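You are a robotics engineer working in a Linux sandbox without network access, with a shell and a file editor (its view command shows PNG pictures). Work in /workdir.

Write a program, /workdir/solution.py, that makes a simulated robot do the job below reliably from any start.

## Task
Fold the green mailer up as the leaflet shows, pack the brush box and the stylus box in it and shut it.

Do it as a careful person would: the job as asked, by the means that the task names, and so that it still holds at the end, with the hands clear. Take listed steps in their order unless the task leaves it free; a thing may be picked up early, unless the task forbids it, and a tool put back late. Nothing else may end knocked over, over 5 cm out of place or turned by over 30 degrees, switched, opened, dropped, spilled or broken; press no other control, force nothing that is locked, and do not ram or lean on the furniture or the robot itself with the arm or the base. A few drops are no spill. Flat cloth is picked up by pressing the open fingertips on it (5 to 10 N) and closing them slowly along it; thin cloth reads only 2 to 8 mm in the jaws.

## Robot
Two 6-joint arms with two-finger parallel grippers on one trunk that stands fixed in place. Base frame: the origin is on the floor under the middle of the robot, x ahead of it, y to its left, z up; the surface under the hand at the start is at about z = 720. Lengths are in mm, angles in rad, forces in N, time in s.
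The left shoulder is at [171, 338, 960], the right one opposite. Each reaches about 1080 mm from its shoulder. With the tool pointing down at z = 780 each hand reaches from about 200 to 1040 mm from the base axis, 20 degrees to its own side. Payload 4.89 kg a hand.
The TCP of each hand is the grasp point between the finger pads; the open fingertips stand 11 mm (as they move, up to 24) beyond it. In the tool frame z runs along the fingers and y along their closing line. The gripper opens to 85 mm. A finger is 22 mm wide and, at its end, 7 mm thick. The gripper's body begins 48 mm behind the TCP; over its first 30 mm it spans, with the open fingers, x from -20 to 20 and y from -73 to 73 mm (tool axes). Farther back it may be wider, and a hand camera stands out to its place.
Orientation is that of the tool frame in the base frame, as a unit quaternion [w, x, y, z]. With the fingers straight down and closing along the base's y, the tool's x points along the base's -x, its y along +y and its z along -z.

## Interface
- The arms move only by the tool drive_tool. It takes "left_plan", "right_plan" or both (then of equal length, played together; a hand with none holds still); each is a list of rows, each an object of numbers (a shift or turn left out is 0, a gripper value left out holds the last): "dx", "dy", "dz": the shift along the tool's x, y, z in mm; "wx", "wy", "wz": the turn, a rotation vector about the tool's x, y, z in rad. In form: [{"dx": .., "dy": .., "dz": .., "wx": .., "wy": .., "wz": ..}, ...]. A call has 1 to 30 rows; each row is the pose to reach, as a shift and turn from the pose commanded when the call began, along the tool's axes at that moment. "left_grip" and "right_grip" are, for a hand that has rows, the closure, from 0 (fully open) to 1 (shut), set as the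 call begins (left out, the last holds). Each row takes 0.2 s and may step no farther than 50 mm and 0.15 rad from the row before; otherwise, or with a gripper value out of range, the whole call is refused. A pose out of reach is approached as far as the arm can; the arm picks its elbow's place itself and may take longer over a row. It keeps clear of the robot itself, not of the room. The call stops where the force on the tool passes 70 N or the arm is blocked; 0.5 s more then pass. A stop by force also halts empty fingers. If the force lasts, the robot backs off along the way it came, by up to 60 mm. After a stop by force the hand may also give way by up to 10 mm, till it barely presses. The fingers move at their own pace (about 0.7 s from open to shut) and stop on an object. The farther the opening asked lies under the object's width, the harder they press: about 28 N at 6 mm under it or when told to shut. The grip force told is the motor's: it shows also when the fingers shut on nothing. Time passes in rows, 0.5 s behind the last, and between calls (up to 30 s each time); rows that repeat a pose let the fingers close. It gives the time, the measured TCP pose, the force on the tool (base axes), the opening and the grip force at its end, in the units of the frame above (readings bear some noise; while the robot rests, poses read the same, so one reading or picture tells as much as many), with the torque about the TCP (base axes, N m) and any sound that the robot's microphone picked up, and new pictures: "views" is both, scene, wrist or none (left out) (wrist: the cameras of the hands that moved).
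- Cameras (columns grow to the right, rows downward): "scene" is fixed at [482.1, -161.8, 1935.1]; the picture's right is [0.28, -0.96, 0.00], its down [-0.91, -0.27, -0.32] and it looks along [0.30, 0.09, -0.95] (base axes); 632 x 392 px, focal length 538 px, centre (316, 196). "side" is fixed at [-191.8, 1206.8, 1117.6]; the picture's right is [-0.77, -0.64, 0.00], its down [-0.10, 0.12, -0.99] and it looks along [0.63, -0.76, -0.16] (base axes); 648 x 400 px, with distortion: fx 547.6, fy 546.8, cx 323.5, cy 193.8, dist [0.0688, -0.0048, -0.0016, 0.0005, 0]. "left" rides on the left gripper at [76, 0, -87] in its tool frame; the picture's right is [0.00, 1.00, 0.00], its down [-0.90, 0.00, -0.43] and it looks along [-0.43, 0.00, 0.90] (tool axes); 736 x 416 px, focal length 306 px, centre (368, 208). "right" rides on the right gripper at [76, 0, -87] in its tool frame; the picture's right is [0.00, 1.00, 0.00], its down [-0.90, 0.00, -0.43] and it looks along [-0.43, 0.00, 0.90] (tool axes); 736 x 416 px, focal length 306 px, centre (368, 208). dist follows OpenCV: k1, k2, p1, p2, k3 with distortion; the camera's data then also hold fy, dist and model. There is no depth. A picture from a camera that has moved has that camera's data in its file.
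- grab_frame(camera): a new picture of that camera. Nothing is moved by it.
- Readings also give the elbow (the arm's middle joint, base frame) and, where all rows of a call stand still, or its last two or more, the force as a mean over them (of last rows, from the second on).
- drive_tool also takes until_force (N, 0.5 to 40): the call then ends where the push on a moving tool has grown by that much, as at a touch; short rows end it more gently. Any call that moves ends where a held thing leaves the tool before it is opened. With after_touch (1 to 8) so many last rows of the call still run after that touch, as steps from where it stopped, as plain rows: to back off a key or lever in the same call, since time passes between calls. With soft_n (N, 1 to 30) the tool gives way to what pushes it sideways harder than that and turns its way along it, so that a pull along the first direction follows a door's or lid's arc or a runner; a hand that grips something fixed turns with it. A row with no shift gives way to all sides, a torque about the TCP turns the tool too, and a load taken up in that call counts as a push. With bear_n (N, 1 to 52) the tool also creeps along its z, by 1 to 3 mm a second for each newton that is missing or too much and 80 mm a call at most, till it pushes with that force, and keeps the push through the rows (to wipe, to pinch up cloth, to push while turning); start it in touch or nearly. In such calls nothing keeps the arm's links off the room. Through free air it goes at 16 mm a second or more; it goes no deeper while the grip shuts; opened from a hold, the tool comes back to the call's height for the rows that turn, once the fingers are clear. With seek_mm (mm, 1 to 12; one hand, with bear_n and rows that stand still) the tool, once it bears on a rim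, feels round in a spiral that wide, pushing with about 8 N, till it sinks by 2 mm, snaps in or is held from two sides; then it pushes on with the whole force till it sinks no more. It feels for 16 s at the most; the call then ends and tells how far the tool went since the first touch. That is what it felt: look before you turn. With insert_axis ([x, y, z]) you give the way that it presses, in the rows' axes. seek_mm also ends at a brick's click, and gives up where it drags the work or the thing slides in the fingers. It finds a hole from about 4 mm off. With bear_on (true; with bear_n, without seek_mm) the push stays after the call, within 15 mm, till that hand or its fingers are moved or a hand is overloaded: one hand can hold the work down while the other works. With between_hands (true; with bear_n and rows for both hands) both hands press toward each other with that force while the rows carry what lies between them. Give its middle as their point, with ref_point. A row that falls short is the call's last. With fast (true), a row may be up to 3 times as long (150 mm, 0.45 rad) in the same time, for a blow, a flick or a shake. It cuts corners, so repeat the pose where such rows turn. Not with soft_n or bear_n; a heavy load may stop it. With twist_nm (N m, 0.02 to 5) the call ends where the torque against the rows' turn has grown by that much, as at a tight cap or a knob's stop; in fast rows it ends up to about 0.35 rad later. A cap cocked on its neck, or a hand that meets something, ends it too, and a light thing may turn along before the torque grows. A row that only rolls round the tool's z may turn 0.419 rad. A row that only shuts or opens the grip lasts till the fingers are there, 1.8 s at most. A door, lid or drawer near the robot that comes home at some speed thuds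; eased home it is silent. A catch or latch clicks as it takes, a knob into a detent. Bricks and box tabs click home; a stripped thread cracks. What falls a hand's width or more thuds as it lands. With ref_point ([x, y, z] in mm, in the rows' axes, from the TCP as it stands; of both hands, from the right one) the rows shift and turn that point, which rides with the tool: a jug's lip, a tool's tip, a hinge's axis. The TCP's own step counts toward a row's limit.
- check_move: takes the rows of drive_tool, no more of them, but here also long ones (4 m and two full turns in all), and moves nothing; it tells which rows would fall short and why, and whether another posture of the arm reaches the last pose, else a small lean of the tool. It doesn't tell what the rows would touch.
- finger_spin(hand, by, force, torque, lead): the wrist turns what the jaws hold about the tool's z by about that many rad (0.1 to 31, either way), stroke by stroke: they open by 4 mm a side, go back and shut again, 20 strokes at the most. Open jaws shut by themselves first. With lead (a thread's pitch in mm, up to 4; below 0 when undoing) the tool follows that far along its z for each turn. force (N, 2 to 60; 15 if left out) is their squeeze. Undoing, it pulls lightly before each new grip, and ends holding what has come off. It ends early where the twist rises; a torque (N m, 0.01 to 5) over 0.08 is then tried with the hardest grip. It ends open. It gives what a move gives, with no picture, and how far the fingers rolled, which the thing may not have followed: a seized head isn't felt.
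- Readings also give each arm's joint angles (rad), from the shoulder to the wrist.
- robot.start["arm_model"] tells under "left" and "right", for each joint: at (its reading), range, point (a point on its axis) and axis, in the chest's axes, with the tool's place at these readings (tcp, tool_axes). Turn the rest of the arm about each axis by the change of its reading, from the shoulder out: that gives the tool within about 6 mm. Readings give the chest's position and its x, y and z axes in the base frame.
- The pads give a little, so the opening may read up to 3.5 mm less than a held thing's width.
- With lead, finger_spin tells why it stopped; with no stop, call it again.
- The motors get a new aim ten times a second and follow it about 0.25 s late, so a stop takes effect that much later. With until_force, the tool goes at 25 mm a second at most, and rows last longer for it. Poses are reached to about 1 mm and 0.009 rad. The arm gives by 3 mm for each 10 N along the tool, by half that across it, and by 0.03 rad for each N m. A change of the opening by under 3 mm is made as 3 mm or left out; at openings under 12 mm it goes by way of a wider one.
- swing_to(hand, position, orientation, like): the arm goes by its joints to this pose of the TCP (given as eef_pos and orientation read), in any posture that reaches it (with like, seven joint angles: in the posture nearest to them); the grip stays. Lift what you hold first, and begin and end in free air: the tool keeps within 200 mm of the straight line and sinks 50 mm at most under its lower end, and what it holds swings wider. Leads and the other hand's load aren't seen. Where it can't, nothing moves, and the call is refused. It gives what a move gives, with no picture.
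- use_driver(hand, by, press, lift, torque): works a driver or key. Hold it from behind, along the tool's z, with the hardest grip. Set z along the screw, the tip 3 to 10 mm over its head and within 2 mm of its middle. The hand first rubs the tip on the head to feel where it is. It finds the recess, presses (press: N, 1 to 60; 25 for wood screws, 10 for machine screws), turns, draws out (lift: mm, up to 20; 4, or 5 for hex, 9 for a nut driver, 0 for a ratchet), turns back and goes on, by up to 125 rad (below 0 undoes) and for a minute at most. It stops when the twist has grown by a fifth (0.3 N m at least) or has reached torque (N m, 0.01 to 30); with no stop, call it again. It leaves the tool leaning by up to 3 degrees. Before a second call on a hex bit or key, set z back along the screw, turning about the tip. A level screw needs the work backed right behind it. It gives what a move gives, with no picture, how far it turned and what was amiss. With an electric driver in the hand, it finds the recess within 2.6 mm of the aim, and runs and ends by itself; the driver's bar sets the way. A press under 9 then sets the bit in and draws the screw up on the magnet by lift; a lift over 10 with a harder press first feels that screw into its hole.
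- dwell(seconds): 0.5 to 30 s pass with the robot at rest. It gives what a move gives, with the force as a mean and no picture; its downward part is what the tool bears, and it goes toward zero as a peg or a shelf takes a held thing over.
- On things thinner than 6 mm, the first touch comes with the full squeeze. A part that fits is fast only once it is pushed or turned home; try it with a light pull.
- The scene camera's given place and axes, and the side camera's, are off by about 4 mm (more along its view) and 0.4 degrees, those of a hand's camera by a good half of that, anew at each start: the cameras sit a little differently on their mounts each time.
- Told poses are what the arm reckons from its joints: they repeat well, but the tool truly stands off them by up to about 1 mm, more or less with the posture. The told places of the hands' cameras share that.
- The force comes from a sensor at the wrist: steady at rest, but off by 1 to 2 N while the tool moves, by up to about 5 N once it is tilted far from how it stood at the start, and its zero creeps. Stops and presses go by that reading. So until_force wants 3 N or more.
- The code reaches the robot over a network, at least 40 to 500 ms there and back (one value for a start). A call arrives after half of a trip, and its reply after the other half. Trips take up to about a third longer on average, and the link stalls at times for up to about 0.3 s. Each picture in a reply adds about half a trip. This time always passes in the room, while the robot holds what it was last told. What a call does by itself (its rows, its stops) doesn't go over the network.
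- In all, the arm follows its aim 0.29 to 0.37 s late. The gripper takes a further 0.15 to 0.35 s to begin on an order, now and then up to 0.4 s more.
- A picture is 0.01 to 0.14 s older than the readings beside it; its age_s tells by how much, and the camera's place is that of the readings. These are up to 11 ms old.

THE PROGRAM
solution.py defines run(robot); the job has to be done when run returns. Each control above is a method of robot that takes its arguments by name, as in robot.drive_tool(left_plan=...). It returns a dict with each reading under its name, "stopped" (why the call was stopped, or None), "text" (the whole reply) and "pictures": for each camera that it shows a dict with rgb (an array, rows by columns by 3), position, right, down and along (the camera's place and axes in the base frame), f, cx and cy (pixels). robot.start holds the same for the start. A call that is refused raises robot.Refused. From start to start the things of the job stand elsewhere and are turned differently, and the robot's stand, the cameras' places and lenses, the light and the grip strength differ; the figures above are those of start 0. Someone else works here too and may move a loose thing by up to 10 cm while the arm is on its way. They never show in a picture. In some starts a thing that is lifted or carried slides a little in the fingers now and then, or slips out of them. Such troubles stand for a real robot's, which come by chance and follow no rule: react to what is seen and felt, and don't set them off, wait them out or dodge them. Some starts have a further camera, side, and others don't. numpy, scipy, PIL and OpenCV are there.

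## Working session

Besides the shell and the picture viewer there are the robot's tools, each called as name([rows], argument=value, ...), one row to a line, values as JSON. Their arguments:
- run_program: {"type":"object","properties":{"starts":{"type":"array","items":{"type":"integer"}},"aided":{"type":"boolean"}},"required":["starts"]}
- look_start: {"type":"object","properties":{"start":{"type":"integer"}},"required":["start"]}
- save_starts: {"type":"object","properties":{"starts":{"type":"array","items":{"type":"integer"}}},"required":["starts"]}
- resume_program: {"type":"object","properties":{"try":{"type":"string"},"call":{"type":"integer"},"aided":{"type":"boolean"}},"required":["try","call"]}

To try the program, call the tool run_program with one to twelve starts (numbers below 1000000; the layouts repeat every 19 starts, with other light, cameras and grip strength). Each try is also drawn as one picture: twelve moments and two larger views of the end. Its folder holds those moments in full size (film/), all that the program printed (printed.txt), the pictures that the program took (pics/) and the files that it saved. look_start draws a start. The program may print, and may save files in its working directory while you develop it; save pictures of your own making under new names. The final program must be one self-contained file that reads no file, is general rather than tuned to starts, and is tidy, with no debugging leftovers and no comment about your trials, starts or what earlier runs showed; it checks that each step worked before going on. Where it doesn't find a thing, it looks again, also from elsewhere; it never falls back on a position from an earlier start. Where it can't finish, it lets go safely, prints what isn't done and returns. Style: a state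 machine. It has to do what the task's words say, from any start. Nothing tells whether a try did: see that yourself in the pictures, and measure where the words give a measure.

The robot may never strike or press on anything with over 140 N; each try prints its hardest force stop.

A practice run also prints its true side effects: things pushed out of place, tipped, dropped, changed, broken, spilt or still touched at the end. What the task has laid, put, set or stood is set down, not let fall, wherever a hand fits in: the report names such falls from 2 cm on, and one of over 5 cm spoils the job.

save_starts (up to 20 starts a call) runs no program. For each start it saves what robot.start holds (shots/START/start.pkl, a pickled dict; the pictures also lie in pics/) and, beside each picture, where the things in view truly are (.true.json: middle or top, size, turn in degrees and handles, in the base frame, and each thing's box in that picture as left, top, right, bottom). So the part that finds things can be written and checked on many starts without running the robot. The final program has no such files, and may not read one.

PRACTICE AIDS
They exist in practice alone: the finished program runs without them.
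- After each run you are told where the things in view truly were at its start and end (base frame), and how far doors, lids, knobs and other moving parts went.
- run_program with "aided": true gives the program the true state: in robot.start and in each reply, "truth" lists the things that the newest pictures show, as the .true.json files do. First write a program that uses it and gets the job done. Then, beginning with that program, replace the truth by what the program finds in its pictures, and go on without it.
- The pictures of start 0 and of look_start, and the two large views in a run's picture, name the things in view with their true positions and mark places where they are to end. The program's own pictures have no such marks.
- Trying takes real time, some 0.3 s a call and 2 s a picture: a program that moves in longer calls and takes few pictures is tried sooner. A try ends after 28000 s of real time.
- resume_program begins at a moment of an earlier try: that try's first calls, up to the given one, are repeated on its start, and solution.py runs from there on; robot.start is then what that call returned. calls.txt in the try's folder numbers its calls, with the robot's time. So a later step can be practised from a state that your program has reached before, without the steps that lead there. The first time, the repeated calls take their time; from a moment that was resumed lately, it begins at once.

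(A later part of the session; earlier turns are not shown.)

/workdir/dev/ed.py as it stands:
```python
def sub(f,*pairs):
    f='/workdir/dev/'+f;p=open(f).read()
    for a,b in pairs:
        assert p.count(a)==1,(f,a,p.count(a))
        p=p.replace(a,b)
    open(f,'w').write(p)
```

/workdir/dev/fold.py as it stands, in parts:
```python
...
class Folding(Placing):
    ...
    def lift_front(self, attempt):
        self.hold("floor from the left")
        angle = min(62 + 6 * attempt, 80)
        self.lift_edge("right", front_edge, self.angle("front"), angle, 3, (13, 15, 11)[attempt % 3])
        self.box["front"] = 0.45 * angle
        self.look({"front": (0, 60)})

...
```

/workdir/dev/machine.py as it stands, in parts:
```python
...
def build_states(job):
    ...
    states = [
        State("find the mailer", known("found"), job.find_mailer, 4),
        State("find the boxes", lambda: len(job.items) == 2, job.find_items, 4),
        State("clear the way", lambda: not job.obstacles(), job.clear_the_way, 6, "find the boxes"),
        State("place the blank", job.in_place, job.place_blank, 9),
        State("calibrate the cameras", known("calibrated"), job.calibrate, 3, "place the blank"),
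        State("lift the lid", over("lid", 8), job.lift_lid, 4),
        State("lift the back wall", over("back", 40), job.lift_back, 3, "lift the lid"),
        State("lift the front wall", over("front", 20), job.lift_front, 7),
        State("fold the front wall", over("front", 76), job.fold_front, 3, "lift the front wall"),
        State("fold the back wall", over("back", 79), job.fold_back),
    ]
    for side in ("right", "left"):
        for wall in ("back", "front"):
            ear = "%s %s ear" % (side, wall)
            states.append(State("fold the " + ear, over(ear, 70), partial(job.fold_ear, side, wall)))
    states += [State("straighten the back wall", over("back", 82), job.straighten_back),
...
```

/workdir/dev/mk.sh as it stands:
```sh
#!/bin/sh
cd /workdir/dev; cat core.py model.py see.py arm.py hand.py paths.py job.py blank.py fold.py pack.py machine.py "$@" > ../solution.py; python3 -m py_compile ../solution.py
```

```bash
cd /workdir/dev && cat job.py blank.py log.py; cat ../tmp/front.py
```

```text
# ---------------------------------------------------------------- moving about the mailer and looking at it

TABLE = 720.0
WORK_PLACE, WORK_YAW = np.array([678.0, -24.0]), -58.0


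class Bench(Rig):
    """What is known of the things on the table, and the moves that every step is made of."""

    def __init__(self, robot):
        super().__init__(robot)
        self.arms = {h: Arm(robot.start["arm_model"][h], np.array(robot.start["chest position"])) for h in HANDS}
        self.box = dict(x=0.0, y=0.0, z=TABLE, yaw=0.0)
        self.items = {}
        self.level = {}
        self.settled = set()
        self.facts = set()
        self.held = None
        self.room = 0.0

    def floor(self, hand=None):
        """The mailer's frame, at the height at which this hand feels the table."""
        return floor_pose(dict(self.box, z=self.level.get(hand, self.box["z"])))

    def local(self, hand):
        return np.linalg.inv(self.floor(hand)) @ self.aim[hand]

    def off_from(self, place):
        """How far the mailer is from a working place, in mm and in degrees."""
        return np.linalg.norm(place - (self.box["x"], self.box["y"])), abs(wrap(WORK_YAW - self.box["yaw"]))

    def angle(self, panel):
        return self.box.get(panel, 0.0)

    def within_reach(self, hand, build, toward=None):
        """build(lean, toward), with the least lean (toward the shoulder, unless told) that brings the pose within reach."""
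        arm = self.arms[hand]
        toward = bearing(arm.points[0] - build(0, 0)[:3, 3]) if toward is None else toward
        for lean in range(0, 50, 4):
            if arm.reaches(t := build(lean, toward)):
                return t
        raise Trouble("a place is out of the %s hand's reach" % hand)

    def nearer(self, hand, t):
        """A pose, drawn toward the shoulder as far as it takes to reach it."""
        arm = self.arms[hand]
        step = 15 * heading(bearing(arm.points[0] - t[:3, 3]))
        return next((p for k in range(20) if arm.reaches(p := shift(*(k * step)) @ t)), t)

    def lifted(self, hand, height):
        """The hand's pose, with the fingertips at least that high over the table."""
        return self.nearer(hand, raised(self.aim[hand], max(0.0, TABLE + height - tip_of(self.aim[hand])[2])))

    def above(self, hand, t):
        """High over a pose in the mailer's frame, or as near to that as the arm reaches."""
        floor = self.floor(hand)
        return np.linalg.inv(floor) @ self.nearer(hand, floor @ raised(t, max(0.0, 245 - tip_of(t)[2])))

    def travel(self, left=None, right=None, **options):
        """Moves through free air by the given poses."""
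        ways = {}
        for hand, goals in zip(HANDS, (left, right)):
            if goals is not None:
                goals = [self.aim[hand], *np.reshape(goals, (-1, 4, 4))]
                ways[hand] = [passage(hand, a, b) for a, b in zip(goals, goals[1:])]
        for legs in zip(*ways.values()):
            count = max(map(len, legs))
            for leg in legs:
                leg += leg[-1:] * (count - len(leg))
        return self.move(**{h: sum(legs, []) for h, legs in ways.items()}, step=45, swing=0.14, **options)

    def framed(self, ways):
        return {k: self.floor(k) @ np.array(v) if k in HANDS else v for k, v in ways.items()}

    def go(self, **ways):
        """travel(), with poses in the mailer's frame."""
        return self.travel(**self.framed(ways))

    def work(self, **ways):
        """move(), with poses in the mailer's frame."""
        return self.move(**self.framed(ways))

    def enter(self, **ways):
        """Comes down from above on the first of each hand's poses, and goes on by the others."""
        return self.go(**{k: [self.above(k, v[0]), *v] if k in HANDS else v for k, v in ways.items()})

    def leave(self, **ways):
        """Goes by each hand's poses, then straight up and to where it sees the mailer."""
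        self.go(**{h: [*v, self.above(h, (v or [self.local(h)])[-1]), look_pose(h)] for h, v in ways.items()}, rest=2, views="wrist")
        self.sync(*(h for h in ways if np.linalg.norm((self.measured(h) - self.aim[h])[:3, 3]) > 1.8))

    def stand_back(self, hand):
        if tip_of(self.local(hand))[0] * SIDES[hand] < 240:
            self.go(**{hand: [self.above(hand, self.local(hand)), rest_pose(hand)]})

    def press(self, hand, t, newtons):
        """Sets the fingertips down at a touching pose and bears on it with that force."""
        self.work(**{hand: raised(t, 6)}, rest=2)
        idle = self.force(hand)[2]
        self.work(**{hand: [t, pressed(t, newtons)]}, step=5, rest=2)
        for _ in range(4):
            missing = newtons - (self.force(hand)[2] - idle)
            if abs(missing) < 0.25 * newtons:
                return
            self.move(**{hand: pressed(self.aim[hand], min(missing, 12.0))}, step=5, rest=2)
        raise Trouble("the %s hand finds nothing firm to bear on" % hand)

    def hold(self, name):
        """Has one hand keep the mailer in place in the way named, unless it does so already."""
        if self.held == name:
            return
        self.release()
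        hand, t, way, gap, newtons, pinch = HOLDS[name]
        self.enter(**{hand: way + [t] * pinch, hand + "_grip": closure(gap)}, rest=1)
        self.held = name
        if pinch:
            self.work(**{hand: t, hand + "_grip": 1}, rest=6)
            if not 0.6 < self.gap(hand) < 7:
                raise Trouble("the front wall is not between the fingers")
            self.work(**{hand: pressed(t, newtons)}, rest=1)
        elif newtons:
            self.press(hand, t, newtons)
        else:
            self.work(**{hand: t}, step=5)

    def release(self):
        """Takes the holding hand away, and looks where the mailer has come to rest."""
        if self.held:
            hand, t, way, gap, _, pinch = HOLDS[self.held]
            if pinch:
                self.work(**{hand: t, hand + "_grip": closure(gap)}, rest=4)
            self.held = None
            self.leave(**{hand: way[::-1]})
            self.look()

    def views(self, *cameras):
        """The newest pictures of these cameras, with the grippers blanked out."""
        found = []
        for camera in cameras:
            picture = (self.last.get("pictures") or {}).get(camera) or self.robot.grab_frame(camera=camera)["pictures"][camera]
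            view = corrected(dict(picture, camera=camera), self.box)
            hidden = np.zeros(view["rgb"].shape[:2], np.uint8)
            for hand in HANDS:
                for part in gripper_parts(self.gap(hand))[:11 if hand == camera else None]:
                    corners = apply(self.measured(hand), part)
                    if ((corners - view["position"]) @ view["along"]).min() > 5:
                        cv2.fillConvexPoly(hidden, cv2.convexHull(project(view, corners).astype(np.int32)), 1)
            hidden = cv2.dilate(hidden, np.ones((7, 7), np.uint8)) > 0
            green, evidence = greenness(view["rgb"])
            found.append(dict(picture, camera=camera, hidden=hidden, green=np.where(hidden, np.nan, green), evidence=evidence * ~hidden))
        return found

    def measure(self, views, state, doubts, slack=3.0):
        """The state that fits the views best, from a guess at it, and the share of its edges that are seen."""
        state = scan(views, state, doubts)
        free = dict(x=slack, y=slack, yaw=slack / 2, **{n: 4.0 for n in PANELS if n in state and n not in self.settled})
        state, tally = fit(views, state, free, (15, 10, 7, 5, 3, 2, 2)[slack < 10:])
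        return state, agreement(tally)

    def look(self, doubts=(), rivals=(), slack=3.0):
        """Measures the mailer with the free hands' cameras.

        doubts gives the whole range for panels that may stand anywhere; rivals are other guesses at the angles."""
        views = self.views(*(h for h in HANDS if not self.held or h != HOLDS[self.held].hand))
        guesses = [self.box] + [{**self.box, **rival} for rival in rivals]
        found = [self.measure(views, guess, dict(doubts), slack) for guess in guesses]
        if max(share for _, share in found) < 0.35:
            yaws = self.box["yaw"] + np.arange(-60, 61, 4)
            wider = views + self.views("scene")
            found += [self.measure(views, search_mailer(wider, guess, yaws)[1], dict(doubts), 10.0) for guess in guesses]
        state, share = max(found, key=lambda f: likeness(views, f[0]))
        if share < 0.22:
            raise Trouble("the mailer does not show where it should")
        self.box = state


# ---------------------------------------------------------------- the flat blank

CAGE_CORNER, CAGE_RANGE = (144.0, 59.3), 70.0
ROLL_LIMIT = -4.0


def overhang(yaw):
    """How far the blank reaches from its origin toward the robot."""
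    return -min(apply(turn(UP, yaw), outline(name))[:, 0].min() for name in PANELS)


class Placing(Bench):
    """Finds the things, and slides the blank to where both hands can work on it."""

    def survey(self, attempt):
        """Lifts both hands to a place from which they see the table; each attempt has its own."""
        x, y = ((560, 300), (700, 220), (480, 420))[attempt % 3]
        goals = {h: tip_at((x, -y * s, TABLE + 300), stance(180 - 25 * s)) for h, s in SIDES.items()}
        self.travel(**{h: [self.lifted(h, 260), goals[h]] for h in HANDS}, rest=2, views="both")

    def find_mailer(self, attempt):
        if attempt:
            self.survey(attempt - 1)
        views = self.views("scene", *(HANDS if attempt else ()))
        match, rough = search_mailer(views, self.box, np.arange(-180, 180, 4))
        if match > 0.6 and on_table((rough["x"], rough["y"])):
            self.box = self.measure(views, rough, {}, 10.0)[0]
            self.lane = 0.75 * self.box["y"] + 0.25 * WORK_PLACE[1]
            self.work_place = WORK_PLACE + (np.clip(self.box["x"] - 853, 0.0, 22.0), 0.0)
            self.facts.add("found")

    def find_items(self, attempt, items=(BRUSH, STYLUS)):
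        if attempt:
            self.survey(attempt - 1)
        for camera in ("scene", *HANDS):
            missing = [item for item in items if item not in self.items]
            for view in self.views(*[camera] * bool(missing)):
                self.items.update({i: place for i in missing if (place := self.spot(view, i)) is not None})

    def spot(self, view, item, base=0.0):
        return find_item(corrected(view, self.box), item, self.box["z"] + base)

    def in_place(self):
        off, turned = self.off_from(self.work_place)
        return len(self.level) == 2 and off < 12 and turned < 4

    def route(self, swing):
        """The blank's frames while it is turned by that much.

        It is drawn near, away from the things behind it, and leaves the lane in which it lay only at the end of the turn."""
        def frame(yaw):
            x, y = self.work_place
            aside = np.interp(abs(wrap(WORK_YAW - yaw)), (0, 35), (y, self.lane))
            return shift(x + overhang(yaw) - overhang(WORK_YAW), aside) @ turn(UP, yaw)
        frames = [frame(yaw) for yaw in sweep(self.box["yaw"], self.box["yaw"] + swing, 6)]
        return [blend(floor_pose(dict(self.box, z=0.0)), frames[0], s) for s in np.linspace(0, 1, 5)] + frames[1:]

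    def in_the_way(self, item, place):
        """Whether an item there would be swept along by the blank, or lie where the fingers have to work."""
        spine = [(*(place[:2] + s * (item.size[0] - item.size[1]) / 2 * heading(place[2])[:2]), 0) for s in (-1, 0, 1)]
        gaps = [gap_to_blank(apply(np.linalg.inv(f), spine)) - item.size[1] / 2 for f in self.route(wrap(WORK_YAW - self.box["yaw"]))]
        return min(gaps) < 0 or gaps[-1] < 40

    def cage_pose(self, hand, frame, corner, play, height):
        """Shut fingers in a corner between a side flap and an ear."""
        x, y, _ = apply(frame, (*(np.add(CAGE_CORNER, play) * corner), 0))
        camera, z = bearing(corner[0] * frame[:3, 0]), self.level.get(hand, TABLE) + height
        if hand == "right":
            camera = min(wrap(camera, OUTWARD[hand]), ROLL_LIMIT)
        return self.within_reach(hand, lambda lean, toward: standing(x, y, z, stance(camera, lean, toward)))

    def cage_plan(self):
        """The opposite corners to push the blank by, and how far they let it turn."""
        rest, options = wrap(WORK_YAW - self.box["yaw"]), []
        for corner in ((1, 1), (1, -1), (-1, 1), (-1, -1)):
            off = wrap(self.box["yaw"] + bearing(np.multiply(CAGE_CORNER, corner)) - 90)
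            if abs(off) <= CAGE_RANGE:
                swing = float(np.clip(rest, -CAGE_RANGE - off, CAGE_RANGE - off))
                options.append((abs(swing) - 0.01 * (swing == rest) * max(abs(off), abs(off + swing)), corner, swing))
        _, corner, swing = max(options)
        return {"left": corner, "right": (-corner[0], -corner[1])}, swing

    def feel_table(self, hand):
        if not self.move(**{hand: raised(self.aim[hand], -16)}, step=1.5, until_force=3):
            raise Trouble("the table was not felt")
        t = self.measured(hand)
        return tip_of(t)[2] - sag(t)

    def place_blank(self, attempt):
        """Cages the blank between the fingers of both hands, by two opposite corners, and slides it."""
        corners, _ = self.cage_plan()
        for height in (110, 45):
            before = self.floor()
            self.travel(**{h: [self.lifted(h, height), self.cage_pose(h, before, corners[h], 8, height)] for h in HANDS},
                        left_grip=1, right_grip=1, rest=1, views="wrist")
            self.look(slack=10.0)
            if np.linalg.norm((self.floor() - before)[:3, 3]) > 30 or self.cage_plan()[0] != corners:
                return
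        frame, swing = self.floor(), self.cage_plan()[1]
        self.move(**{h: self.cage_pose(h, frame, corners[h], 8, 8) for h in HANDS})
        if len(self.level) < 2:
            levels = {h: self.feel_table(h) for h in HANDS}
            if abs(levels["left"] - levels["right"]) > 2.2:
                raise Trouble("a finger came down on the card")
            self.level = levels
        frames = self.route(swing)
        self.move(**{h: [self.cage_pose(h, frame, corners[h], *p) for p in ((8, 0), (8, -1.8), (1.5, -1.8))] for h in HANDS}, step=5)
        self.move(**{h: [self.cage_pose(h, f, corners[h], 1.5, -1.8) for f in frames] for h in HANDS}, step=14, rest=1)
        self.box.update(x=frames[-1][0, 3], y=frames[-1][1, 3], yaw=bearing(frames[-1][:3, 0]))
        self.move(**{h: [self.cage_pose(h, frames[-1], corners[h], *p) for p in ((4, 3), (8, 110))] for h in HANDS}, rest=1, views="wrist")
        self.look(slack=10.0)

    def calibrate(self, attempt):
        """Sees the blank from several sides, which tells how each hand's camera sits on its mount."""
        views = []
        for stands in (((-100, -70, 250), (110, 130, 40)), ((-140, 20, 180), (140, 20, 0)), ((-60, 150, 100), (60, -110, -80))):
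            self.go(**{h: tip_at((x, y, 120), stance(camera)) for h, (x, y, camera) in zip(HANDS, stands)}, rest=2, views="wrist")
            views += self.views(*HANDS)
        free = dict(x=15.0, y=15.0, yaw=7.0)
        free.update({(h, i): 1.5 if i < 3 else 0.2 for h in HANDS for i in range(6)})
        state, tally = fit(views, dict(self.box, z=float(np.mean(list(self.level.values())))), free, (10, 6, 4, 3, 2, 2, 1.5))
        self.leave(left=[], right=[])
        if agreement(tally) > 0.4:
            self.box = state
            self.facts.add("calibrated")
        self.look()


# ================================================================ development wrapper
import pickle as _pk, base64 as _b64, traceback as _tb, time as _time
np.set_printoptions(precision=1, suppress=True, linewidth=200)
RESUME, STOP_AT, HOOK = None, None, None
TNAME = {"front": "front wall", "back": "back wall", "lid": "lid", "tuck": "tuck flap"}
SHORT = {"front": "F", "back": "B"}
for _s in HANDS:
    TNAME.update({_s + " front ear": _s + " front ear", _s + " back ear": _s + " back ear", _s + " outer": _s + " outer wall", _s + " top": _s + " wall top", _s + " inner": _s + " inner wall", _s + " wing": _s + " lid wing"})
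    SHORT.update({_s + " " + n: _s[0] + k for n, k in (("front ear", "fe"), ("back ear", "be"), ("outer", "o"), ("top", "t"), ("inner", "i"), ("wing", "w"))})
def truth_of(r):
    t = r.get("truth") or []
    if isinstance(t, dict): t = t.get("things", [])
    return {x["name"]: x for x in t}
def true_state(T, old):
    st = {}
    for n, t in TNAME.items():
        if "green mailer " + t in T: st[n] = T["green mailer " + t]["now"]
    if "green mailer" in T:
        m = T["green mailer"]; A = [(0, 0)]; B = [m["centre"][:2]]; P = panel_poses({**old, **st})
        for n, t in TNAME.items():
            if n in st and " ear" not in n and "wing" not in n:
                A.append(apply(P[n], (*PANELS[n][1], MID))[:2]); B.append(T["green mailer " + t]["pivot"][:2])
        A, B = np.array(A, float), np.array(B, float); a, b = A - A.mean(0), B - B.mean(0)
        yaw = math.degrees(math.atan2((a[:, 0] * b[:, 1] - a[:, 1] * b[:, 0]).sum(), (a * b).sum())) if len(A) > 3 else m["yaw"]
        c = B.mean(0) - turn(UP, yaw)[:2, :2] @ A.mean(0)
        st.update(x=c[0], y=c[1], yaw=yaw, tilt=m.get("tilt", 0))
    return st
def _out(*a):
    with open("trace.txt", "a") as f: print(*a, file=f)
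class Spy:
    def __init__(s, robot, n=0):
        s._r = robot; s.start = robot.start; s.Refused = robot.Refused; s.n = n; s.job = None; s.T = truth_of(robot.start); s.t = robot.start.get("time_s", 0); s.fmax = 0
    def __getattr__(s, name):
        def call(**k):
            where = "<".join("%s:%d" % (f.name, f.lineno) for f in _tb.extract_stack()[::-1] if f.name not in ("call", "move", "go", "work", "travel", "run", "<module>", "dwell", "_look") and "solution" in f.filename)[:60]
            try: r = getattr(s._r, name)(**k)
            except s.Refused as e:
                _out("REFUSED", name, e); s.n += 1; raise
            s.n += 1; s.t = r.get("time_s", s.t)
            if name != "grab_frame": s.T = {}
            s.T.update(truth_of(r))
            line = "%d t%.1f %s" % (s.n, s.t, where)
            if name != "grab_frame" and s.job:
                for h in HANDS:
                    Mi = np.linalg.inv(s.job.floor(h)); w, x, y, z = r[h + "_orientation"]; g = r[h + "_finger_gap"]
                    T = pose(r[h + "_eef_pos"], Rotation.from_quat([x, y, z, w]).as_matrix()); F = Mi[:3, :3] @ r[h + "_wrist_force"]; s.fmax = max(s.fmax, np.linalg.norm(F))
                    if h + "_plan" in k or np.linalg.norm(F) > 4: line += " %s%s p%s f%s g%.1f" % (h[0].upper(), len(k.get(h + "_plan", ())), tip_of(Mi @ T, min(g, 85)), F, g)
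                if r["stopped"]: line += " STOP " + str(r["stopped"])[:110]
                for l in r["text"].split("\n"):
                    if any(w in l for w in ("reach", "sound", "click", "thud", "heard", "short")): line += " | " + l[:120]
            _out(line)
            return r
        return call
_look0, _views0 = Bench.look, Bench.views
def _views(g, *cameras):
    g.seen = _views0(g, *cameras); g.allseen = getattr(g, "allseen", []) + g.seen
    return g.seen
def tell(g, tag="look"):
    st = true_state(g.robot.T, g.box)
    Mi = np.linalg.inv(floor_pose({**g.box, **st}))
    s = "  %s %d: " % (tag, g.robot.n) + " ".join(f"{SHORT.get(k, k)}={v:.0f}({g.box.get(k, 0) - v:+.{int(k in ('x', 'y', 'yaw'))}f})" for k, v in st.items() if (k in g.box and k not in g.settled) or abs(v - g.box.get(k, 0)) > 2.5)
    s += "".join(f" {SHORT.get(k, k)}=?({v:.0f})" for k, v in g.box.items() if k in PANELS and k not in st and k not in g.settled and st)
    if not st: s += " ".join(f"{SHORT.get(k, k)}={v:.0f}" for k, v in g.box.items() if isinstance(k, str) and k not in g.settled)
    for n, x in g.robot.T.items():
        if "brush" in n or "stylus" in n:
            p = apply(Mi, x["centre"])
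            if abs(p[0]) < 110 and abs(p[1]) < 80: s += f" {n.split()[-2]}{p} y{x['yaw'] - st.get('yaw', 0):.0f} t{x.get('tilt')}"
    _out(s); return st
def _look(g, doubts=(), rivals=(), slack=3.0):
    before = dict(g.box); g.allseen = []; c = _time.process_time()
    try: _look0(g, doubts, rivals, slack)
    finally:
        st = tell(g, "look(%.1fs)" % (_time.process_time() - c))
        slim = [{k: v for k, v in w.items() if k not in ("rgb", "green", "evidence", "hidden")} | dict(png=cv2.imencode(".png", w["rgb"])[1], hid=np.packbits(w["hidden"])) for w in g.allseen]
        _pk.dump(dict(views=slim, before=before, after=dict(g.box), truth=st, doubts=dict(doubts), rivals=list(rivals), slack=slack, settled=set(g.settled)), open("look_%04d.pkl" % g.robot.n, "wb"))
Bench.look, Bench.views = _look, _views
KEEP = "box level facts settled held aim items work_place lane clicks carried room".split()
def _plain(v):
    if isinstance(v, Item): return ("ITEM", v.name)
    if isinstance(v, np.ndarray): return ("ARR", v.tolist())
    if isinstance(v, dict): return ("DICT", [(_plain(a), _plain(b)) for a, b in v.items()])
    if isinstance(v, set): return ("SET", [_plain(a) for a in v])
    return float(v) if isinstance(v, np.floating) else v
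def _rich(v):
    if isinstance(v, tuple) and v[0] in ("ITEM", "ARR", "DICT", "SET"):
        return {"ITEM": lambda x: BRUSH if x == BRUSH.name else STYLUS, "ARR": np.array, "DICT": lambda x: {_rich(a): _rich(b) for a, b in x}, "SET": lambda x: {_rich(a) for a in x}}[v[0]](v[1])
    return v
def run(robot):
    spy = Spy(robot, RESUME["n"] if RESUME else 0)
    job = spy.job = Job(spy)
    states = build_states(job)
    names = [state.name for state in states]
    index, attempts = 0, Counter()
    if RESUME:
        for k, v in RESUME["job"].items(): setattr(job, k, _rich(v))
        index = names.index(RESUME["state"]); attempts.update(RESUME["attempts"])
        if HOOK and HOOK(job): return
    log = []
    while index < len(states):
        state = states[index]
        if state.name == STOP_AT: break
        if state.done():
            index += 1
        elif state.needs and not states[names.index(state.needs)].done():
            index = names.index(state.needs)
        elif attempts[state.name] == state.tries:
            recover(job)
            print("not done:", names[index])
            break
        else:
            with open("states.txt", "a") as f: print(repr(dict(n=spy.n, state=state.name, attempts=dict(attempts), job={k: _plain(getattr(job, k)) for k in KEEP if hasattr(job, k)})), file=f)
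            attempts[state.name] += 1
            _out("== %s #%d call %d t%.0f" % (state.name, attempts[state.name], spy.n, spy.t))
            try:
                state.act(attempts[state.name] - 1)
            except (Trouble, robot.Refused) as trouble:
                print("[%d] %s: %s" % (spy.n, state.name, str(trouble)[:100])); _out("!! %s" % trouble)
                recover(job)
    else:
        print("DONE")
    print("t%.0f fmax%.0f repeats:" % (spy.t, spy.fmax), {k: v for k, v in attempts.items() if v > 1})
def scene(g, tag="", cams=("scene", "right", "left")):
    g.robot.T = {}
    for c in cams: g.robot.grab_frame(camera=c)
    st = true_state(g.robot.T, g.box)
    print(g.robot.n, tag, " ".join(f"{SHORT.get(k, k)}={v:.0f}" for k, v in st.items() if k in PANELS and abs(v) > 0.6 and k not in g.settled), *(g.floor()[:3, :3].T @ g.force(h) for h in HANDS))
import re,sys,glob
for d in sorted(sum((glob.glob('runs/%s_start*'%r) for r in sys.argv[1:]),[])):
    L=open(d+'/trace.txt').read().split('\n')
    for i,l in enumerate(L):
        if not l.startswith('== lift the front wall'):continue
        j=next((k for k in range(i,len(L)) if L[k].startswith('  look') and any('lift_edge' in x for x in L[i:k])),None)
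        if j is None:continue
        out=[]
        for x in L[i:j]:
            m=re.search(r'R(\d+) p\[([^\]]*)\] f\[([^\]]*)\]',x)
            if m and re.search('lift_edge|bear_on',x.split()[2].split('<')[0]) and m[1]!='0':
                p=list(map(float,m[2].split()));f=list(map(float,m[3].split()));out.append('y%.1f z%.1f f%.0f,%.0f'%(p[1],p[2],f[1],f[2]))
        print(d[5:8]+d[14:].rjust(3),l.split()[5],re.search(r'F=\S+|$',L[j])[0].ljust(9),' | '.join(out[:-1]))
```

```bash
cd /workdir && python3 tmp/front.py 041 044 047 | cut -c1-220
```

```text
041  0 #1 F=0(-0)   y-127.9 z0.8 f1,7 | y-127.9 z0.8 f1,3 | y-118.6 z0.8 f-23,10 | y-118.1 z0.8 f-18,0 | y-86.0 z43.7 f0,-0
041  0 #2 F=6(-3)   y-127.8 z0.7 f-2,6 | y-127.8 z0.7 f1,4 | y-119.8 z0.8 f-26,12 | y-119.5 z0.9 f-22,2 | y-81.0 z45.1 f0,0
041  0 #3 F=40(+1)  y-128.4 z0.7 f-4,8 | y-127.9 z0.7 f-0,2 | y-118.0 z0.7 f-23,7 | y-117.4 z2.4 f-19,2 | y-77.7 z47.3 f-4,0
041 10 #1 F=1(-2)   y-128.7 z0.4 f-3,7 | y-128.5 z0.4 f-2,3 | y-119.1 z0.6 f-22,10 | y-118.5 z0.6 f-17,0 | y-86.5 z43.4 f0,-0
041 10 #2 F=0(-2)   y-128.4 z0.5 f-3,7 | y-128.6 z0.5 f1,1 | y-117.9 z0.5 f-21,6 | y-117.8 z0.5 f-25,6 | y-117.3 z0.7 f-22,-0 | y-81.3 z43.9 f0,-0
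041 10 #3 F=5(-3)   y-129.2 z0.4 f-3,7 | y-129.2 z0.4 f-2,5 | y-119.2 z0.7 f-25,9 | y-118.5 z0.8 f-21,-0 | y-77.2 z46.8 f0,-0
041 10 #4 F=43(+0)  y-128.5 z0.3 f-1,6 | y-128.5 z0.3 f1,3 | y-118.0 z0.6 f-25,9 | y-117.7 z1.3 f-20,1 | y-72.4 z47.5 f-3,0
041  2 #1 F=3(-1)   y-128.9 z0.3 f-3,7 | y-128.8 z0.3 f-2,4 | y-118.4 z0.4 f-23,9 | y-118.1 z0.5 f-18,-1 | y-86.3 z43.5 f0,0
041  2 #2 F=37(+0)  y-128.3 z0.1 f-4,7 | y-128.3 z0.1 f-0,4 | y-119.3 z0.2 f-27,11 | y-118.9 z0.2 f-22,1 | y-82.6 z44.9 f-4,2
041  3 #1 F=0(-1)   y-128.3 z0.3 f-1,6 | y-128.3 z0.3 f-0,4 | y-118.6 z0.3 f-23,9 | y-118.1 z0.4 f-18,-0 | y-86.4 z42.7 f-0,-0
041  3 #2 F=36(+0)  y-128.8 z0.2 f-4,8 | y-128.3 z0.1 f-1,2 | y-118.9 z0.5 f-24,8 | y-118.5 z0.5 f-20,-0 | y-82.6 z44.8 f-4,2
044 20 #1 F=32(-0)  y-129.2 z-0.1 f-1,4 | y-129.2 z-0.1 f-1,4 | y-121.3 z0.2 f-18,7 | y-120.9 z0.9 f-12,-1 | y-91.3 z50.9 f-10,12
044 23 #1 F=32(-0)  y-128.5 z-0.1 f-1,6 | y-128.4 z-0.1 f-2,4 | y-120.7 z-0.2 f-17,8 | y-120.6 z0.6 f-14,-0 | y-90.3 z50.7 f-12,13
044 24 #1 F=0(-2)   y-128.8 z-0.1 f-2,7 | y-128.7 z-0.1 f-2,4 | y-120.2 z0.0 f-15,5 | y-119.9 z1.6 f-12,-1 | y-88.0 z46.5 f-1,-0
044 24 #2 F=37(+1)  y-128.0 z-0.1 f-2,6 | y-127.9 z-0.1 f0,4 | y-121.0 z0.0 f-21,9 | y-120.8 z0.4 f-16,-0 | y-84.4 z53.9 f-11,15
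044 25 #1 F=32(-1)  y-128.0 z0.4 f-3,8 | y-127.9 z0.5 f-2,4 | y-121.0 z0.6 f-18,8 | y-120.5 z2.3 f-14,-1 | y-90.3 z51.7 f-11,12
044 27 #1 F=0(-2)   y-129.1 z0.1 f-2,6 | y-128.8 z0.1 f-2,5 | y-121.1 z0.2 f-15,8 | y-120.8 z1.9 f-12,-1 | y-88.7 z46.4 f-0,-0
044 27 #2 F=36(+1)  y-128.7 z-0.1 f-2,7 | y-128.7 z-0.1 f-1,4 | y-120.7 z0.0 f-17,6 | y-120.3 z1.5 f-15,-1 | y-85.3 z53.7 f-10,14
044 28 #1 F=31(-0)  y-129.2 z0.1 f-2,7 | y-128.8 z0.1 f-1,2 | y-120.1 z0.1 f-13,4 | y-120.1 z2.2 f-12,-1 | y-91.1 z50.8 f-11,11
047 30 #1 F=32(+0)  y-128.5 z-0.2 f-1,6 | y-128.5 z-0.2 f-0,4 | y-120.1 z0.0 f-14,8 | y-118.7 z9.9 f-13,-2 | y-90.8 z50.7 f-12,12
047 31 #1 F=5(-3)   y-128.8 z-0.2 f0,6 | y-128.8 z-0.2 f1,4 | y-120.4 z-0.1 f-12,7 | y-119.2 z8.9 f-12,-2 | y-88.5 z46.5 f-0,-0
047 31 #2 F=37(+0)  y-128.8 z-0.2 f-2,6 | y-128.8 z-0.1 f-2,5 | y-119.9 z0.0 f-16,8 | y-118.3 z10.0 f-12,0 | y-84.3 z48.4 f-4,1
047 32 #1 F=32(-0)  y-129.1 z-0.2 f-0,4 | y-129.0 z-0.3 f-1,4 | y-120.5 z0.0 f-13,7 | y-119.2 z9.8 f-11,-2 | y-90.5 z50.9 f-11,12
047 33 #1 F=32(-0)  y-128.7 z0.3 f-0,5 | y-128.6 z0.3 f-2,4 | y-120.5 z0.4 f-14,8 | y-119.0 z9.7 f-12,-0 | y-90.4 z51.3 f-12,14
047 34 #1 F=3(-3)   y-128.6 z-0.3 f-3,7 | y-128.6 z-0.2 f-1,4 | y-120.6 z-0.0 f-16,6 | y-118.9 z10.0 f-13,-1 | y-88.5 z46.6 f-1,-0
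047 34 #2 F=37(+0)  y-128.9 z-0.3 f-4,7 | y-128.6 z-0.2 f-3,5 | y-120.9 z-0.0 f-17,6 | y-118.5 z10.4 f-14,-0 | y-83.9 z47.7 f-3,-0
047 35 #1 F=0(-2)   y-128.9 z0.1 f-1,8 | y-128.9 z0.1 f0,4 | y-120.3 z0.2 f-13,8 | y-119.0 z9.9 f-12,-1 | y-88.9 z46.9 f-0,0
047 35 #2 F=3(-3)   y-128.3 z0.2 f-1,9 | y-128.6 z0.2 f1,3 | y-120.0 z0.4 f-17,7 | y-118.9 z10.7 f-14,-0 | y-83.5 z48.9 f-0,0
047 35 #3 F=40(+0)  y-129.2 z0.2 f-4,9 | y-128.9 z0.2 f-1,2 | y-120.4 z0.1 f-13,6 | y-118.5 z12.1 f-10,-1 | y-79.8 z52.1 f-4,1
047 36 #1 F=0(-2)   y-128.7 z0.2 f-2,6 | y-128.8 z0.2 f-1,4 | y-120.4 z0.2 f-15,6 | y-119.1 z10.1 f-13,-2 | y-88.2 z47.1 f-1,-0
047 36 #2 F=0(-3)   y-128.6 z0.2 f-4,7 | y-128.7 z0.2 f0,2 | y-120.8 z0.2 f-18,6 | y-118.9 z10.6 f-16,-1 | y-83.1 z49.0 f-0,-1
047 36 #3 F=41(+0)  y-128.5 z0.2 f-1,7 | y-128.7 z0.2 f1,2 | y-120.8 z0.2 f-14,4 | y-119.5 z12.0 f-13,-1 | y-79.3 z52.5 f-4,0
047 37 #1 F=32(+0)  y-129.5 z-0.1 f-2,5 | y-129.4 z-0.1 f-1,4 | y-120.5 z0.2 f-14,8 | y-119.1 z9.6 f-12,-1 | y-91.4 z50.4 f-12,12
047 39 #1 F=32(+0)  y-129.4 z0.3 f-1,5 | y-129.0 z0.3 f-1,2 | y-120.8 z0.0 f-14,8 | y-118.9 z9.8 f-12,-1 | y-90.9 z51.0 f-10,11
047 40 #1 F=31(-1)  y-129.5 z-0.1 f-3,6 | y-129.5 z-0.1 f-2,4 | y-120.2 z-0.2 f-11,5 | y-120.2 z-0.1 f-12,6 | y-118.6 z10.3 f-10,-1 | y-92.0 z50.2 f-12,12
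```

```bash
cd /workdir/dev && cat > /tmp/e.py <<'E'
exec(open('ed.py').read())
sub('fold.py',("(13, 15, 11)[attempt % 3]","(11.5, 13.5, 10)[attempt % 3]"))
sub('machine.py',('job.lift_front, 7)','job.lift_front, 9)'))
E
python3 /tmp/e.py && ./mk.sh log.py && wc -l ../solution.py
```

```text
1837 ../solution.py
```

run_program(starts=[41,42,43,44,45,46,47,48,56,58], aided=true)

```text
start 41: the program ran to its end; ended at 822 s after 293 calls; force stops 0; side effects: none; picture: runs/052_start41/film.png
truly, at the start (base frame, mm): green mailer middle [872.0, -28.0, 721.0], turned 100.0 degrees; brush box middle [1020.0, -311.0, 729.0], turned 168.0 degrees; green mailer inside top [868.0, -29.0, 723.0], turned 100.0 degrees; stylus box middle [1010.0, 267.0, 729.0], turned -70.0 degrees; green mailer left lid wing middle [732.0, -153.0, 721.0], turned to 0.0 degrees (shut 90.0, open 0.0); green mailer left back ear middle [813.0, -148.0, 721.0], turned to 0.0 degrees (shut 90.0, open 0.0); green mailer tuck flap middle [641.0, -70.0, 721.0], turned to -0.0 degrees (shut 90.0, open 0.0); green mailer lid middle [715.0, -56.0, 721.0], turned to -0.0 degrees (shut 90.0, open 0.0); green mailer left inner wall middle [904.0, -207.0, 721.0], turned to -0.0 degrees (shut 90.0, open 0.0); green mailer left wall top middle [898.0, -176.0, 721.0], turned to -0.0 degrees (shut 90.0, open 0.0); green mailer left outer wall middle [892.0, -144.0, 721.0], turned to -0.0 degrees (shut 90.0, open 0.0); green mailer right lid wing middle [697.0, 40.0, 721.0], turned to 0.0 degrees (shut 90.0, open 0.0); green mailer back wall middle [792.0, -43.0, 721.0], turned to -0.0 degrees (shut 90.0, open 0.0); green mailer right inner wall middle [840.0, 150.0, 721.0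], turned to -0.0 degrees (shut 90.0, open 0.0); green mailer right back ear middle [775.0, 63.0, 721.0], turned to 0.0 degrees (shut 90.0, open 0.0); green mailer right wall top middle [845.0, 119.0, 721.0], turned to -0.0 degrees (shut 90.0, open 0.0)
truly, at the end (base frame, mm): green mailer middle [670.0, -26.0, 721.0], turned -58.0 degrees; brush box middle [695.0, -11.0, 732.0], turned -59.0 degrees; green mailer inside top [673.0, -23.0, 723.0], turned -58.0 degrees; stylus box middle [654.0, -35.0, 732.0], turned -59.0 degrees; green mailer right wall top middle [715.0, -98.0, 780.0], turned to 87.3 degrees (shut 90.0, open 0.0); green mailer left wall top middle [625.0, 47.0, 780.0], turned to 87.2 degrees (shut 90.0, open 0.0); green mailer right lid wing middle [711.0, -91.0, 757.0], turned to 88.9 degrees (shut 90.0, open 0.0); green mailer right front ear middle [690.0, -113.0, 749.0], turned to 89.4 degrees (shut 90.0, open 0.0); green mailer left lid wing middle [630.0, 41.0, 757.0], turned to 88.9 degrees (shut 90.0, open 0.0); green mailer left front ear middle [600.0, 32.0, 749.0], turned to 89.4 degrees (shut 90.0, open 0.0); green mailer right outer wall middle [716.0, -101.0, 751.0], turned to 89.5 degrees (shut 90.0, open 0.0); green mailer right inner wall middle [713.0, -95.0, 752.0], turned to 92.0 degrees (shut 90.0, open 0.0); green mailer left outer wall middle [624.0, 50.0, 751.0], turned to 89.5 degrees (shut 90.0, open 0.0); green mailer left inner wall middle [627.0, 44.0, 752.0], turned to 92.1 degrees (shut 90.0, open 0.0); green mailer lid middle [670.0, -25.0, 779.0], turned to 89.9 degrees (shut 90.0, open 0.0); green mailer right back ear middle [739.0, -83.0, 749.0], turned to 89.5 degrees (shut 90.0, open 0.0)
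truly, parts that move: green mailer left lid wing turns from 90 (shut) to 0 (open) degrees: 0 at the start, -0.8 to 92.7 on the way, 88.9 at the end; green mailer left back ear turns from 90 (shut) to 0 (open) degrees: 0 at the start, -22.8 to 155.2 on the way, 89.5 at the end; green mailer tuck flap turns from 90 (shut) to 0 (open) degrees: -0 at the start, -0.1 to 119.1 on the way, 89.7 at the end; green mailer lid turns from 90 (shut) to 0 (open) degrees: -0 at the start, -58 to 89.9 on the way, 89.9 at the end; green mailer left inner wall turns from 90 (shut) to 0 (open) degrees: -0 at the start, -0 to 100.4 on the way, 92.1 at the end; green mailer left wall top turns from 90 (shut) to 0 (open) degrees: -0 at the start, -0 to 94.6 on the way, 87.2 at the end; green mailer left outer wall turns from 90 (shut) to 0 (open) degrees: -0 at the start, -0 to 90.5 on the way, 89.5 at the end; green mailer right lid wing turns from 90 (shut) to 0 (open) degrees: 0 at the start, 0 to 92.9 on the way, 88.9 at the end
DONE
t822 fmax34 repeats: {'place the blank': 2}

start 42: the program ran to its end; ended at 815 s after 275 calls; force stops 0; side effects: none; picture: runs/052_start42/film.png
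truly, at the start (base frame, mm): green mailer middle [786.0, -95.0, 721.0], turned 34.0 degrees; brush box middle [901.0, -335.0, 729.0], turned -25.0 degrees; green mailer inside top [784.0, -92.0, 723.0], turned 34.0 degrees; stylus box middle [900.0, 218.0, 729.0], turned -83.0 degrees; green mailer tuck flap middle [656.0, 100.0, 721.0], turned to -0.0 degrees (shut 90.0, open 0.0); green mailer right lid wing middle [779.0, 92.0, 721.0], turned to 0.0 degrees (shut 90.0, open 0.0); green mailer left inner wall middle [635.0, -196.0, 721.0], turned to -0.0 degrees (shut 90.0, open 0.0); green mailer lid middle [698.0, 37.0, 721.0], turned to -0.0 degrees (shut 90.0, open 0.0); green mailer left wall top middle [662.0, -179.0, 721.0], turned to -0.0 degrees (shut 90.0, open 0.0); green mailer left lid wing middle [616.0, -17.0, 721.0], turned to 0.0 degrees (shut 90.0, open 0.0); green mailer left outer wall middle [689.0, -161.0, 721.0], turned to -0.0 degrees (shut 90.0, open 0.0); green mailer left front ear middle [741.0, -221.0, 721.0], turned to -0.0 degrees (shut 90.0, open 0.0); green mailer right back ear middle [832.0, 30.0, 721.0], turned to 0.0 degrees (shut 90.0, open 0.0); green mailer back wall middle [742.0, -28.0, 721.0], turned to -0.0 degrees (shut 90.0, open 0.0); green mailer left back ear middle [653.0, -89.0, 721.0], turned to 0.0 degrees (shut 90.0, open 0.0)
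truly, at the end (base frame, mm): green mailer middle [680.0, -18.0, 721.0], turned -58.0 degrees; brush box middle [702.0, -6.0, 732.0], turned 122.0 degrees; green mailer inside top [683.0, -16.0, 723.0], turned -58.0 degrees; stylus box middle [662.0, -26.0, 732.0], turned -57.0 degrees; green mailer right wall top middle [725.0, -90.0, 779.0], turned to 91.8 degrees (shut 90.0, open 0.0); green mailer left wall top middle [634.0, 54.0, 779.0], turned to 93.8 degrees (shut 90.0, open 0.0); green mailer left front ear middle [609.0, 38.0, 749.0], turned to 89.4 degrees (shut 90.0, open 0.0); green mailer left lid wing middle [639.0, 48.0, 757.0], turned to 88.9 degrees (shut 90.0, open 0.0); green mailer right lid wing middle [722.0, -83.0, 757.0], turned to 88.9 degrees (shut 90.0, open 0.0); green mailer right front ear middle [700.0, -106.0, 749.0], turned to 89.4 degrees (shut 90.0, open 0.0); green mailer left outer wall middle [633.0, 57.0, 751.0], turned to 89.5 degrees (shut 90.0, open 0.0); green mailer right outer wall middle [727.0, -93.0, 751.0], turned to 89.5 degrees (shut 90.0, open 0.0); green mailer right inner wall middle [723.0, -87.0, 751.0], turned to 87.5 degrees (shut 90.0, open 0.0); green mailer left inner wall middle [636.0, 51.0, 751.0], turned to 85.5 degrees (shut 90.0, open 0.0); green mailer lid middle [680.0, -18.0, 778.0], turned to 90.8 degrees (shut 90.0, open 0.0); green mailer right back ear middle [749.0, -75.0, 749.0], turned to 89.5 degrees (shut 90.0, open 0.0)
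truly, parts that move: green mailer tuck flap turns from 90 (shut) to 0 (open) degrees: -0 at the start, -0 to 120.1 on the way, 88.8 at the end; green mailer right lid wing turns from 90 (shut) to 0 (open) degrees: 0 at the start, 0 to 91.7 on the way, 88.9 at the end; green mailer left inner wall turns from 90 (shut) to 0 (open) degrees: -0 at the start, -0 to 102 on the way, 85.5 at the end; green mailer lid turns from 90 (shut) to 0 (open) degrees: -0 at the start, -57.7 to 90.8 on the way, 90.8 at the end; green mailer left wall top turns from 90 (shut) to 0 (open) degrees: -0 at the start, -0 to 94.1 on the way, 93.8 at the end; green mailer left lid wing turns from 90 (shut) to 0 (open) degrees: 0 at the start, -0.9 to 92.5 on the way, 88.9 at the end; green mailer left outer wall turns from 90 (shut) to 0 (open) degrees: -0 at the start, -0 to 90.5 on the way, 89.5 at the end; green mailer left front ear turns from 90 (shut) to 0 (open) degrees: -0 at the start, -43.2 to 154.4 on the way, 89.4 at the end
DONE
t815 fmax36 repeats: {'place the blank': 2}

start 43: the program ran to its end; ended at 908 s after 298 calls; force stops 0; side effects: none; picture: runs/052_start43/film.png
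truly, at the start (base frame, mm): green mailer middle [794.0, -18.0, 721.0], turned 179.0 degrees; brush box middle [909.0, -337.0, 729.0], turned -155.0 degrees; green mailer inside top [794.0, -22.0, 723.0], turned 179.0 degrees; stylus box middle [881.0, 214.0, 729.0], turned -87.0 degrees; green mailer right front ear middle [687.0, 63.0, 721.0], turned to -0.0 degrees (shut 90.0, open 0.0); green mailer front wall middle [795.0, 62.0, 721.0], turned to 0.0 degrees (shut 90.0, open 0.0); green mailer right outer wall middle [676.0, -16.0, 721.0], turned to -0.0 degrees (shut 90.0, open 0.0); green mailer right wall top middle [644.0, -16.0, 721.0], turned to -0.0 degrees (shut 90.0, open 0.0); green mailer right inner wall middle [612.0, -16.0, 721.0], turned to -0.0 degrees (shut 90.0, open 0.0); green mailer left front ear middle [902.0, 60.0, 721.0], turned to -0.0 degrees (shut 90.0, open 0.0); green mailer right lid wing middle [694.0, -176.0, 721.0], turned to 0.0 degrees (shut 90.0, open 0.0); green mailer right back ear middle [685.0, -96.0, 721.0], turned to 0.0 degrees (shut 90.0, open 0.0); green mailer left outer wall middle [911.0, -19.0, 721.0], turned to -0.0 degrees (shut 90.0, open 0.0); green mailer back wall middle [793.0, -99.0, 721.0], turned to -0.0 degrees (shut 90.0, open 0.0); blue shorts middle [976.0, 384.0, 752.0], its own corners (two of the hem, then the upper outer ends) [[963.0, 337.0, 721.0], [1089.0, 349.0, 721.0], [1094.0, 458.0, 726.0], [963.0, 483.0, 723.0]], the middle of its top edge [1053.0, 408.0, 721.0], 18% lying open; green mailer left wall top middle [944.0, -20.0, 721.0], turned to -0.0 degrees (shut 90.0, open 0.0)
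truly, at the end (base frame, mm): green mailer middle [669.0, -24.0, 721.0], turned -59.0 degrees; brush box middle [694.0, -9.0, 732.0], turned -60.0 degrees; green mailer inside top [672.0, -22.0, 723.0], turned -59.0 degrees; stylus box middle [658.0, -27.0, 732.0], turned -59.0 degrees; green mailer left wall top middle [626.0, 49.0, 780.0], turned to 89.8 degrees (shut 90.0, open 0.0); green mailer right wall top middle [712.0, -98.0, 779.0], turned to 91.1 degrees (shut 90.0, open 0.0); green mailer left lid wing middle [630.0, 43.0, 758.0], turned to 88.8 degrees (shut 90.0, open 0.0); green mailer right lid wing middle [709.0, -91.0, 758.0], turned to 88.8 degrees (shut 90.0, open 0.0); green mailer left front ear middle [600.0, 34.0, 749.0], turned to 89.4 degrees (shut 90.0, open 0.0); green mailer right front ear middle [687.0, -112.0, 749.0], turned to 89.4 degrees (shut 90.0, open 0.0); green mailer left outer wall middle [624.0, 52.0, 751.0], turned to 89.5 degrees (shut 90.0, open 0.0); green mailer right outer wall middle [714.0, -100.0, 751.0], turned to 89.5 degrees (shut 90.0, open 0.0); green mailer left inner wall middle [627.0, 46.0, 751.0], turned to 89.4 degrees (shut 90.0, open 0.0); green mailer right inner wall middle [710.0, -94.0, 751.0], turned to 88.2 degrees (shut 90.0, open 0.0); green mailer lid middle [669.0, -24.0, 779.0], turned to 89.3 degrees (shut 90.0, open 0.0); green mailer left back ear middle [650.0, 64.0, 749.0], turned to 89.4 degrees (shut 90.0, open 0.0)
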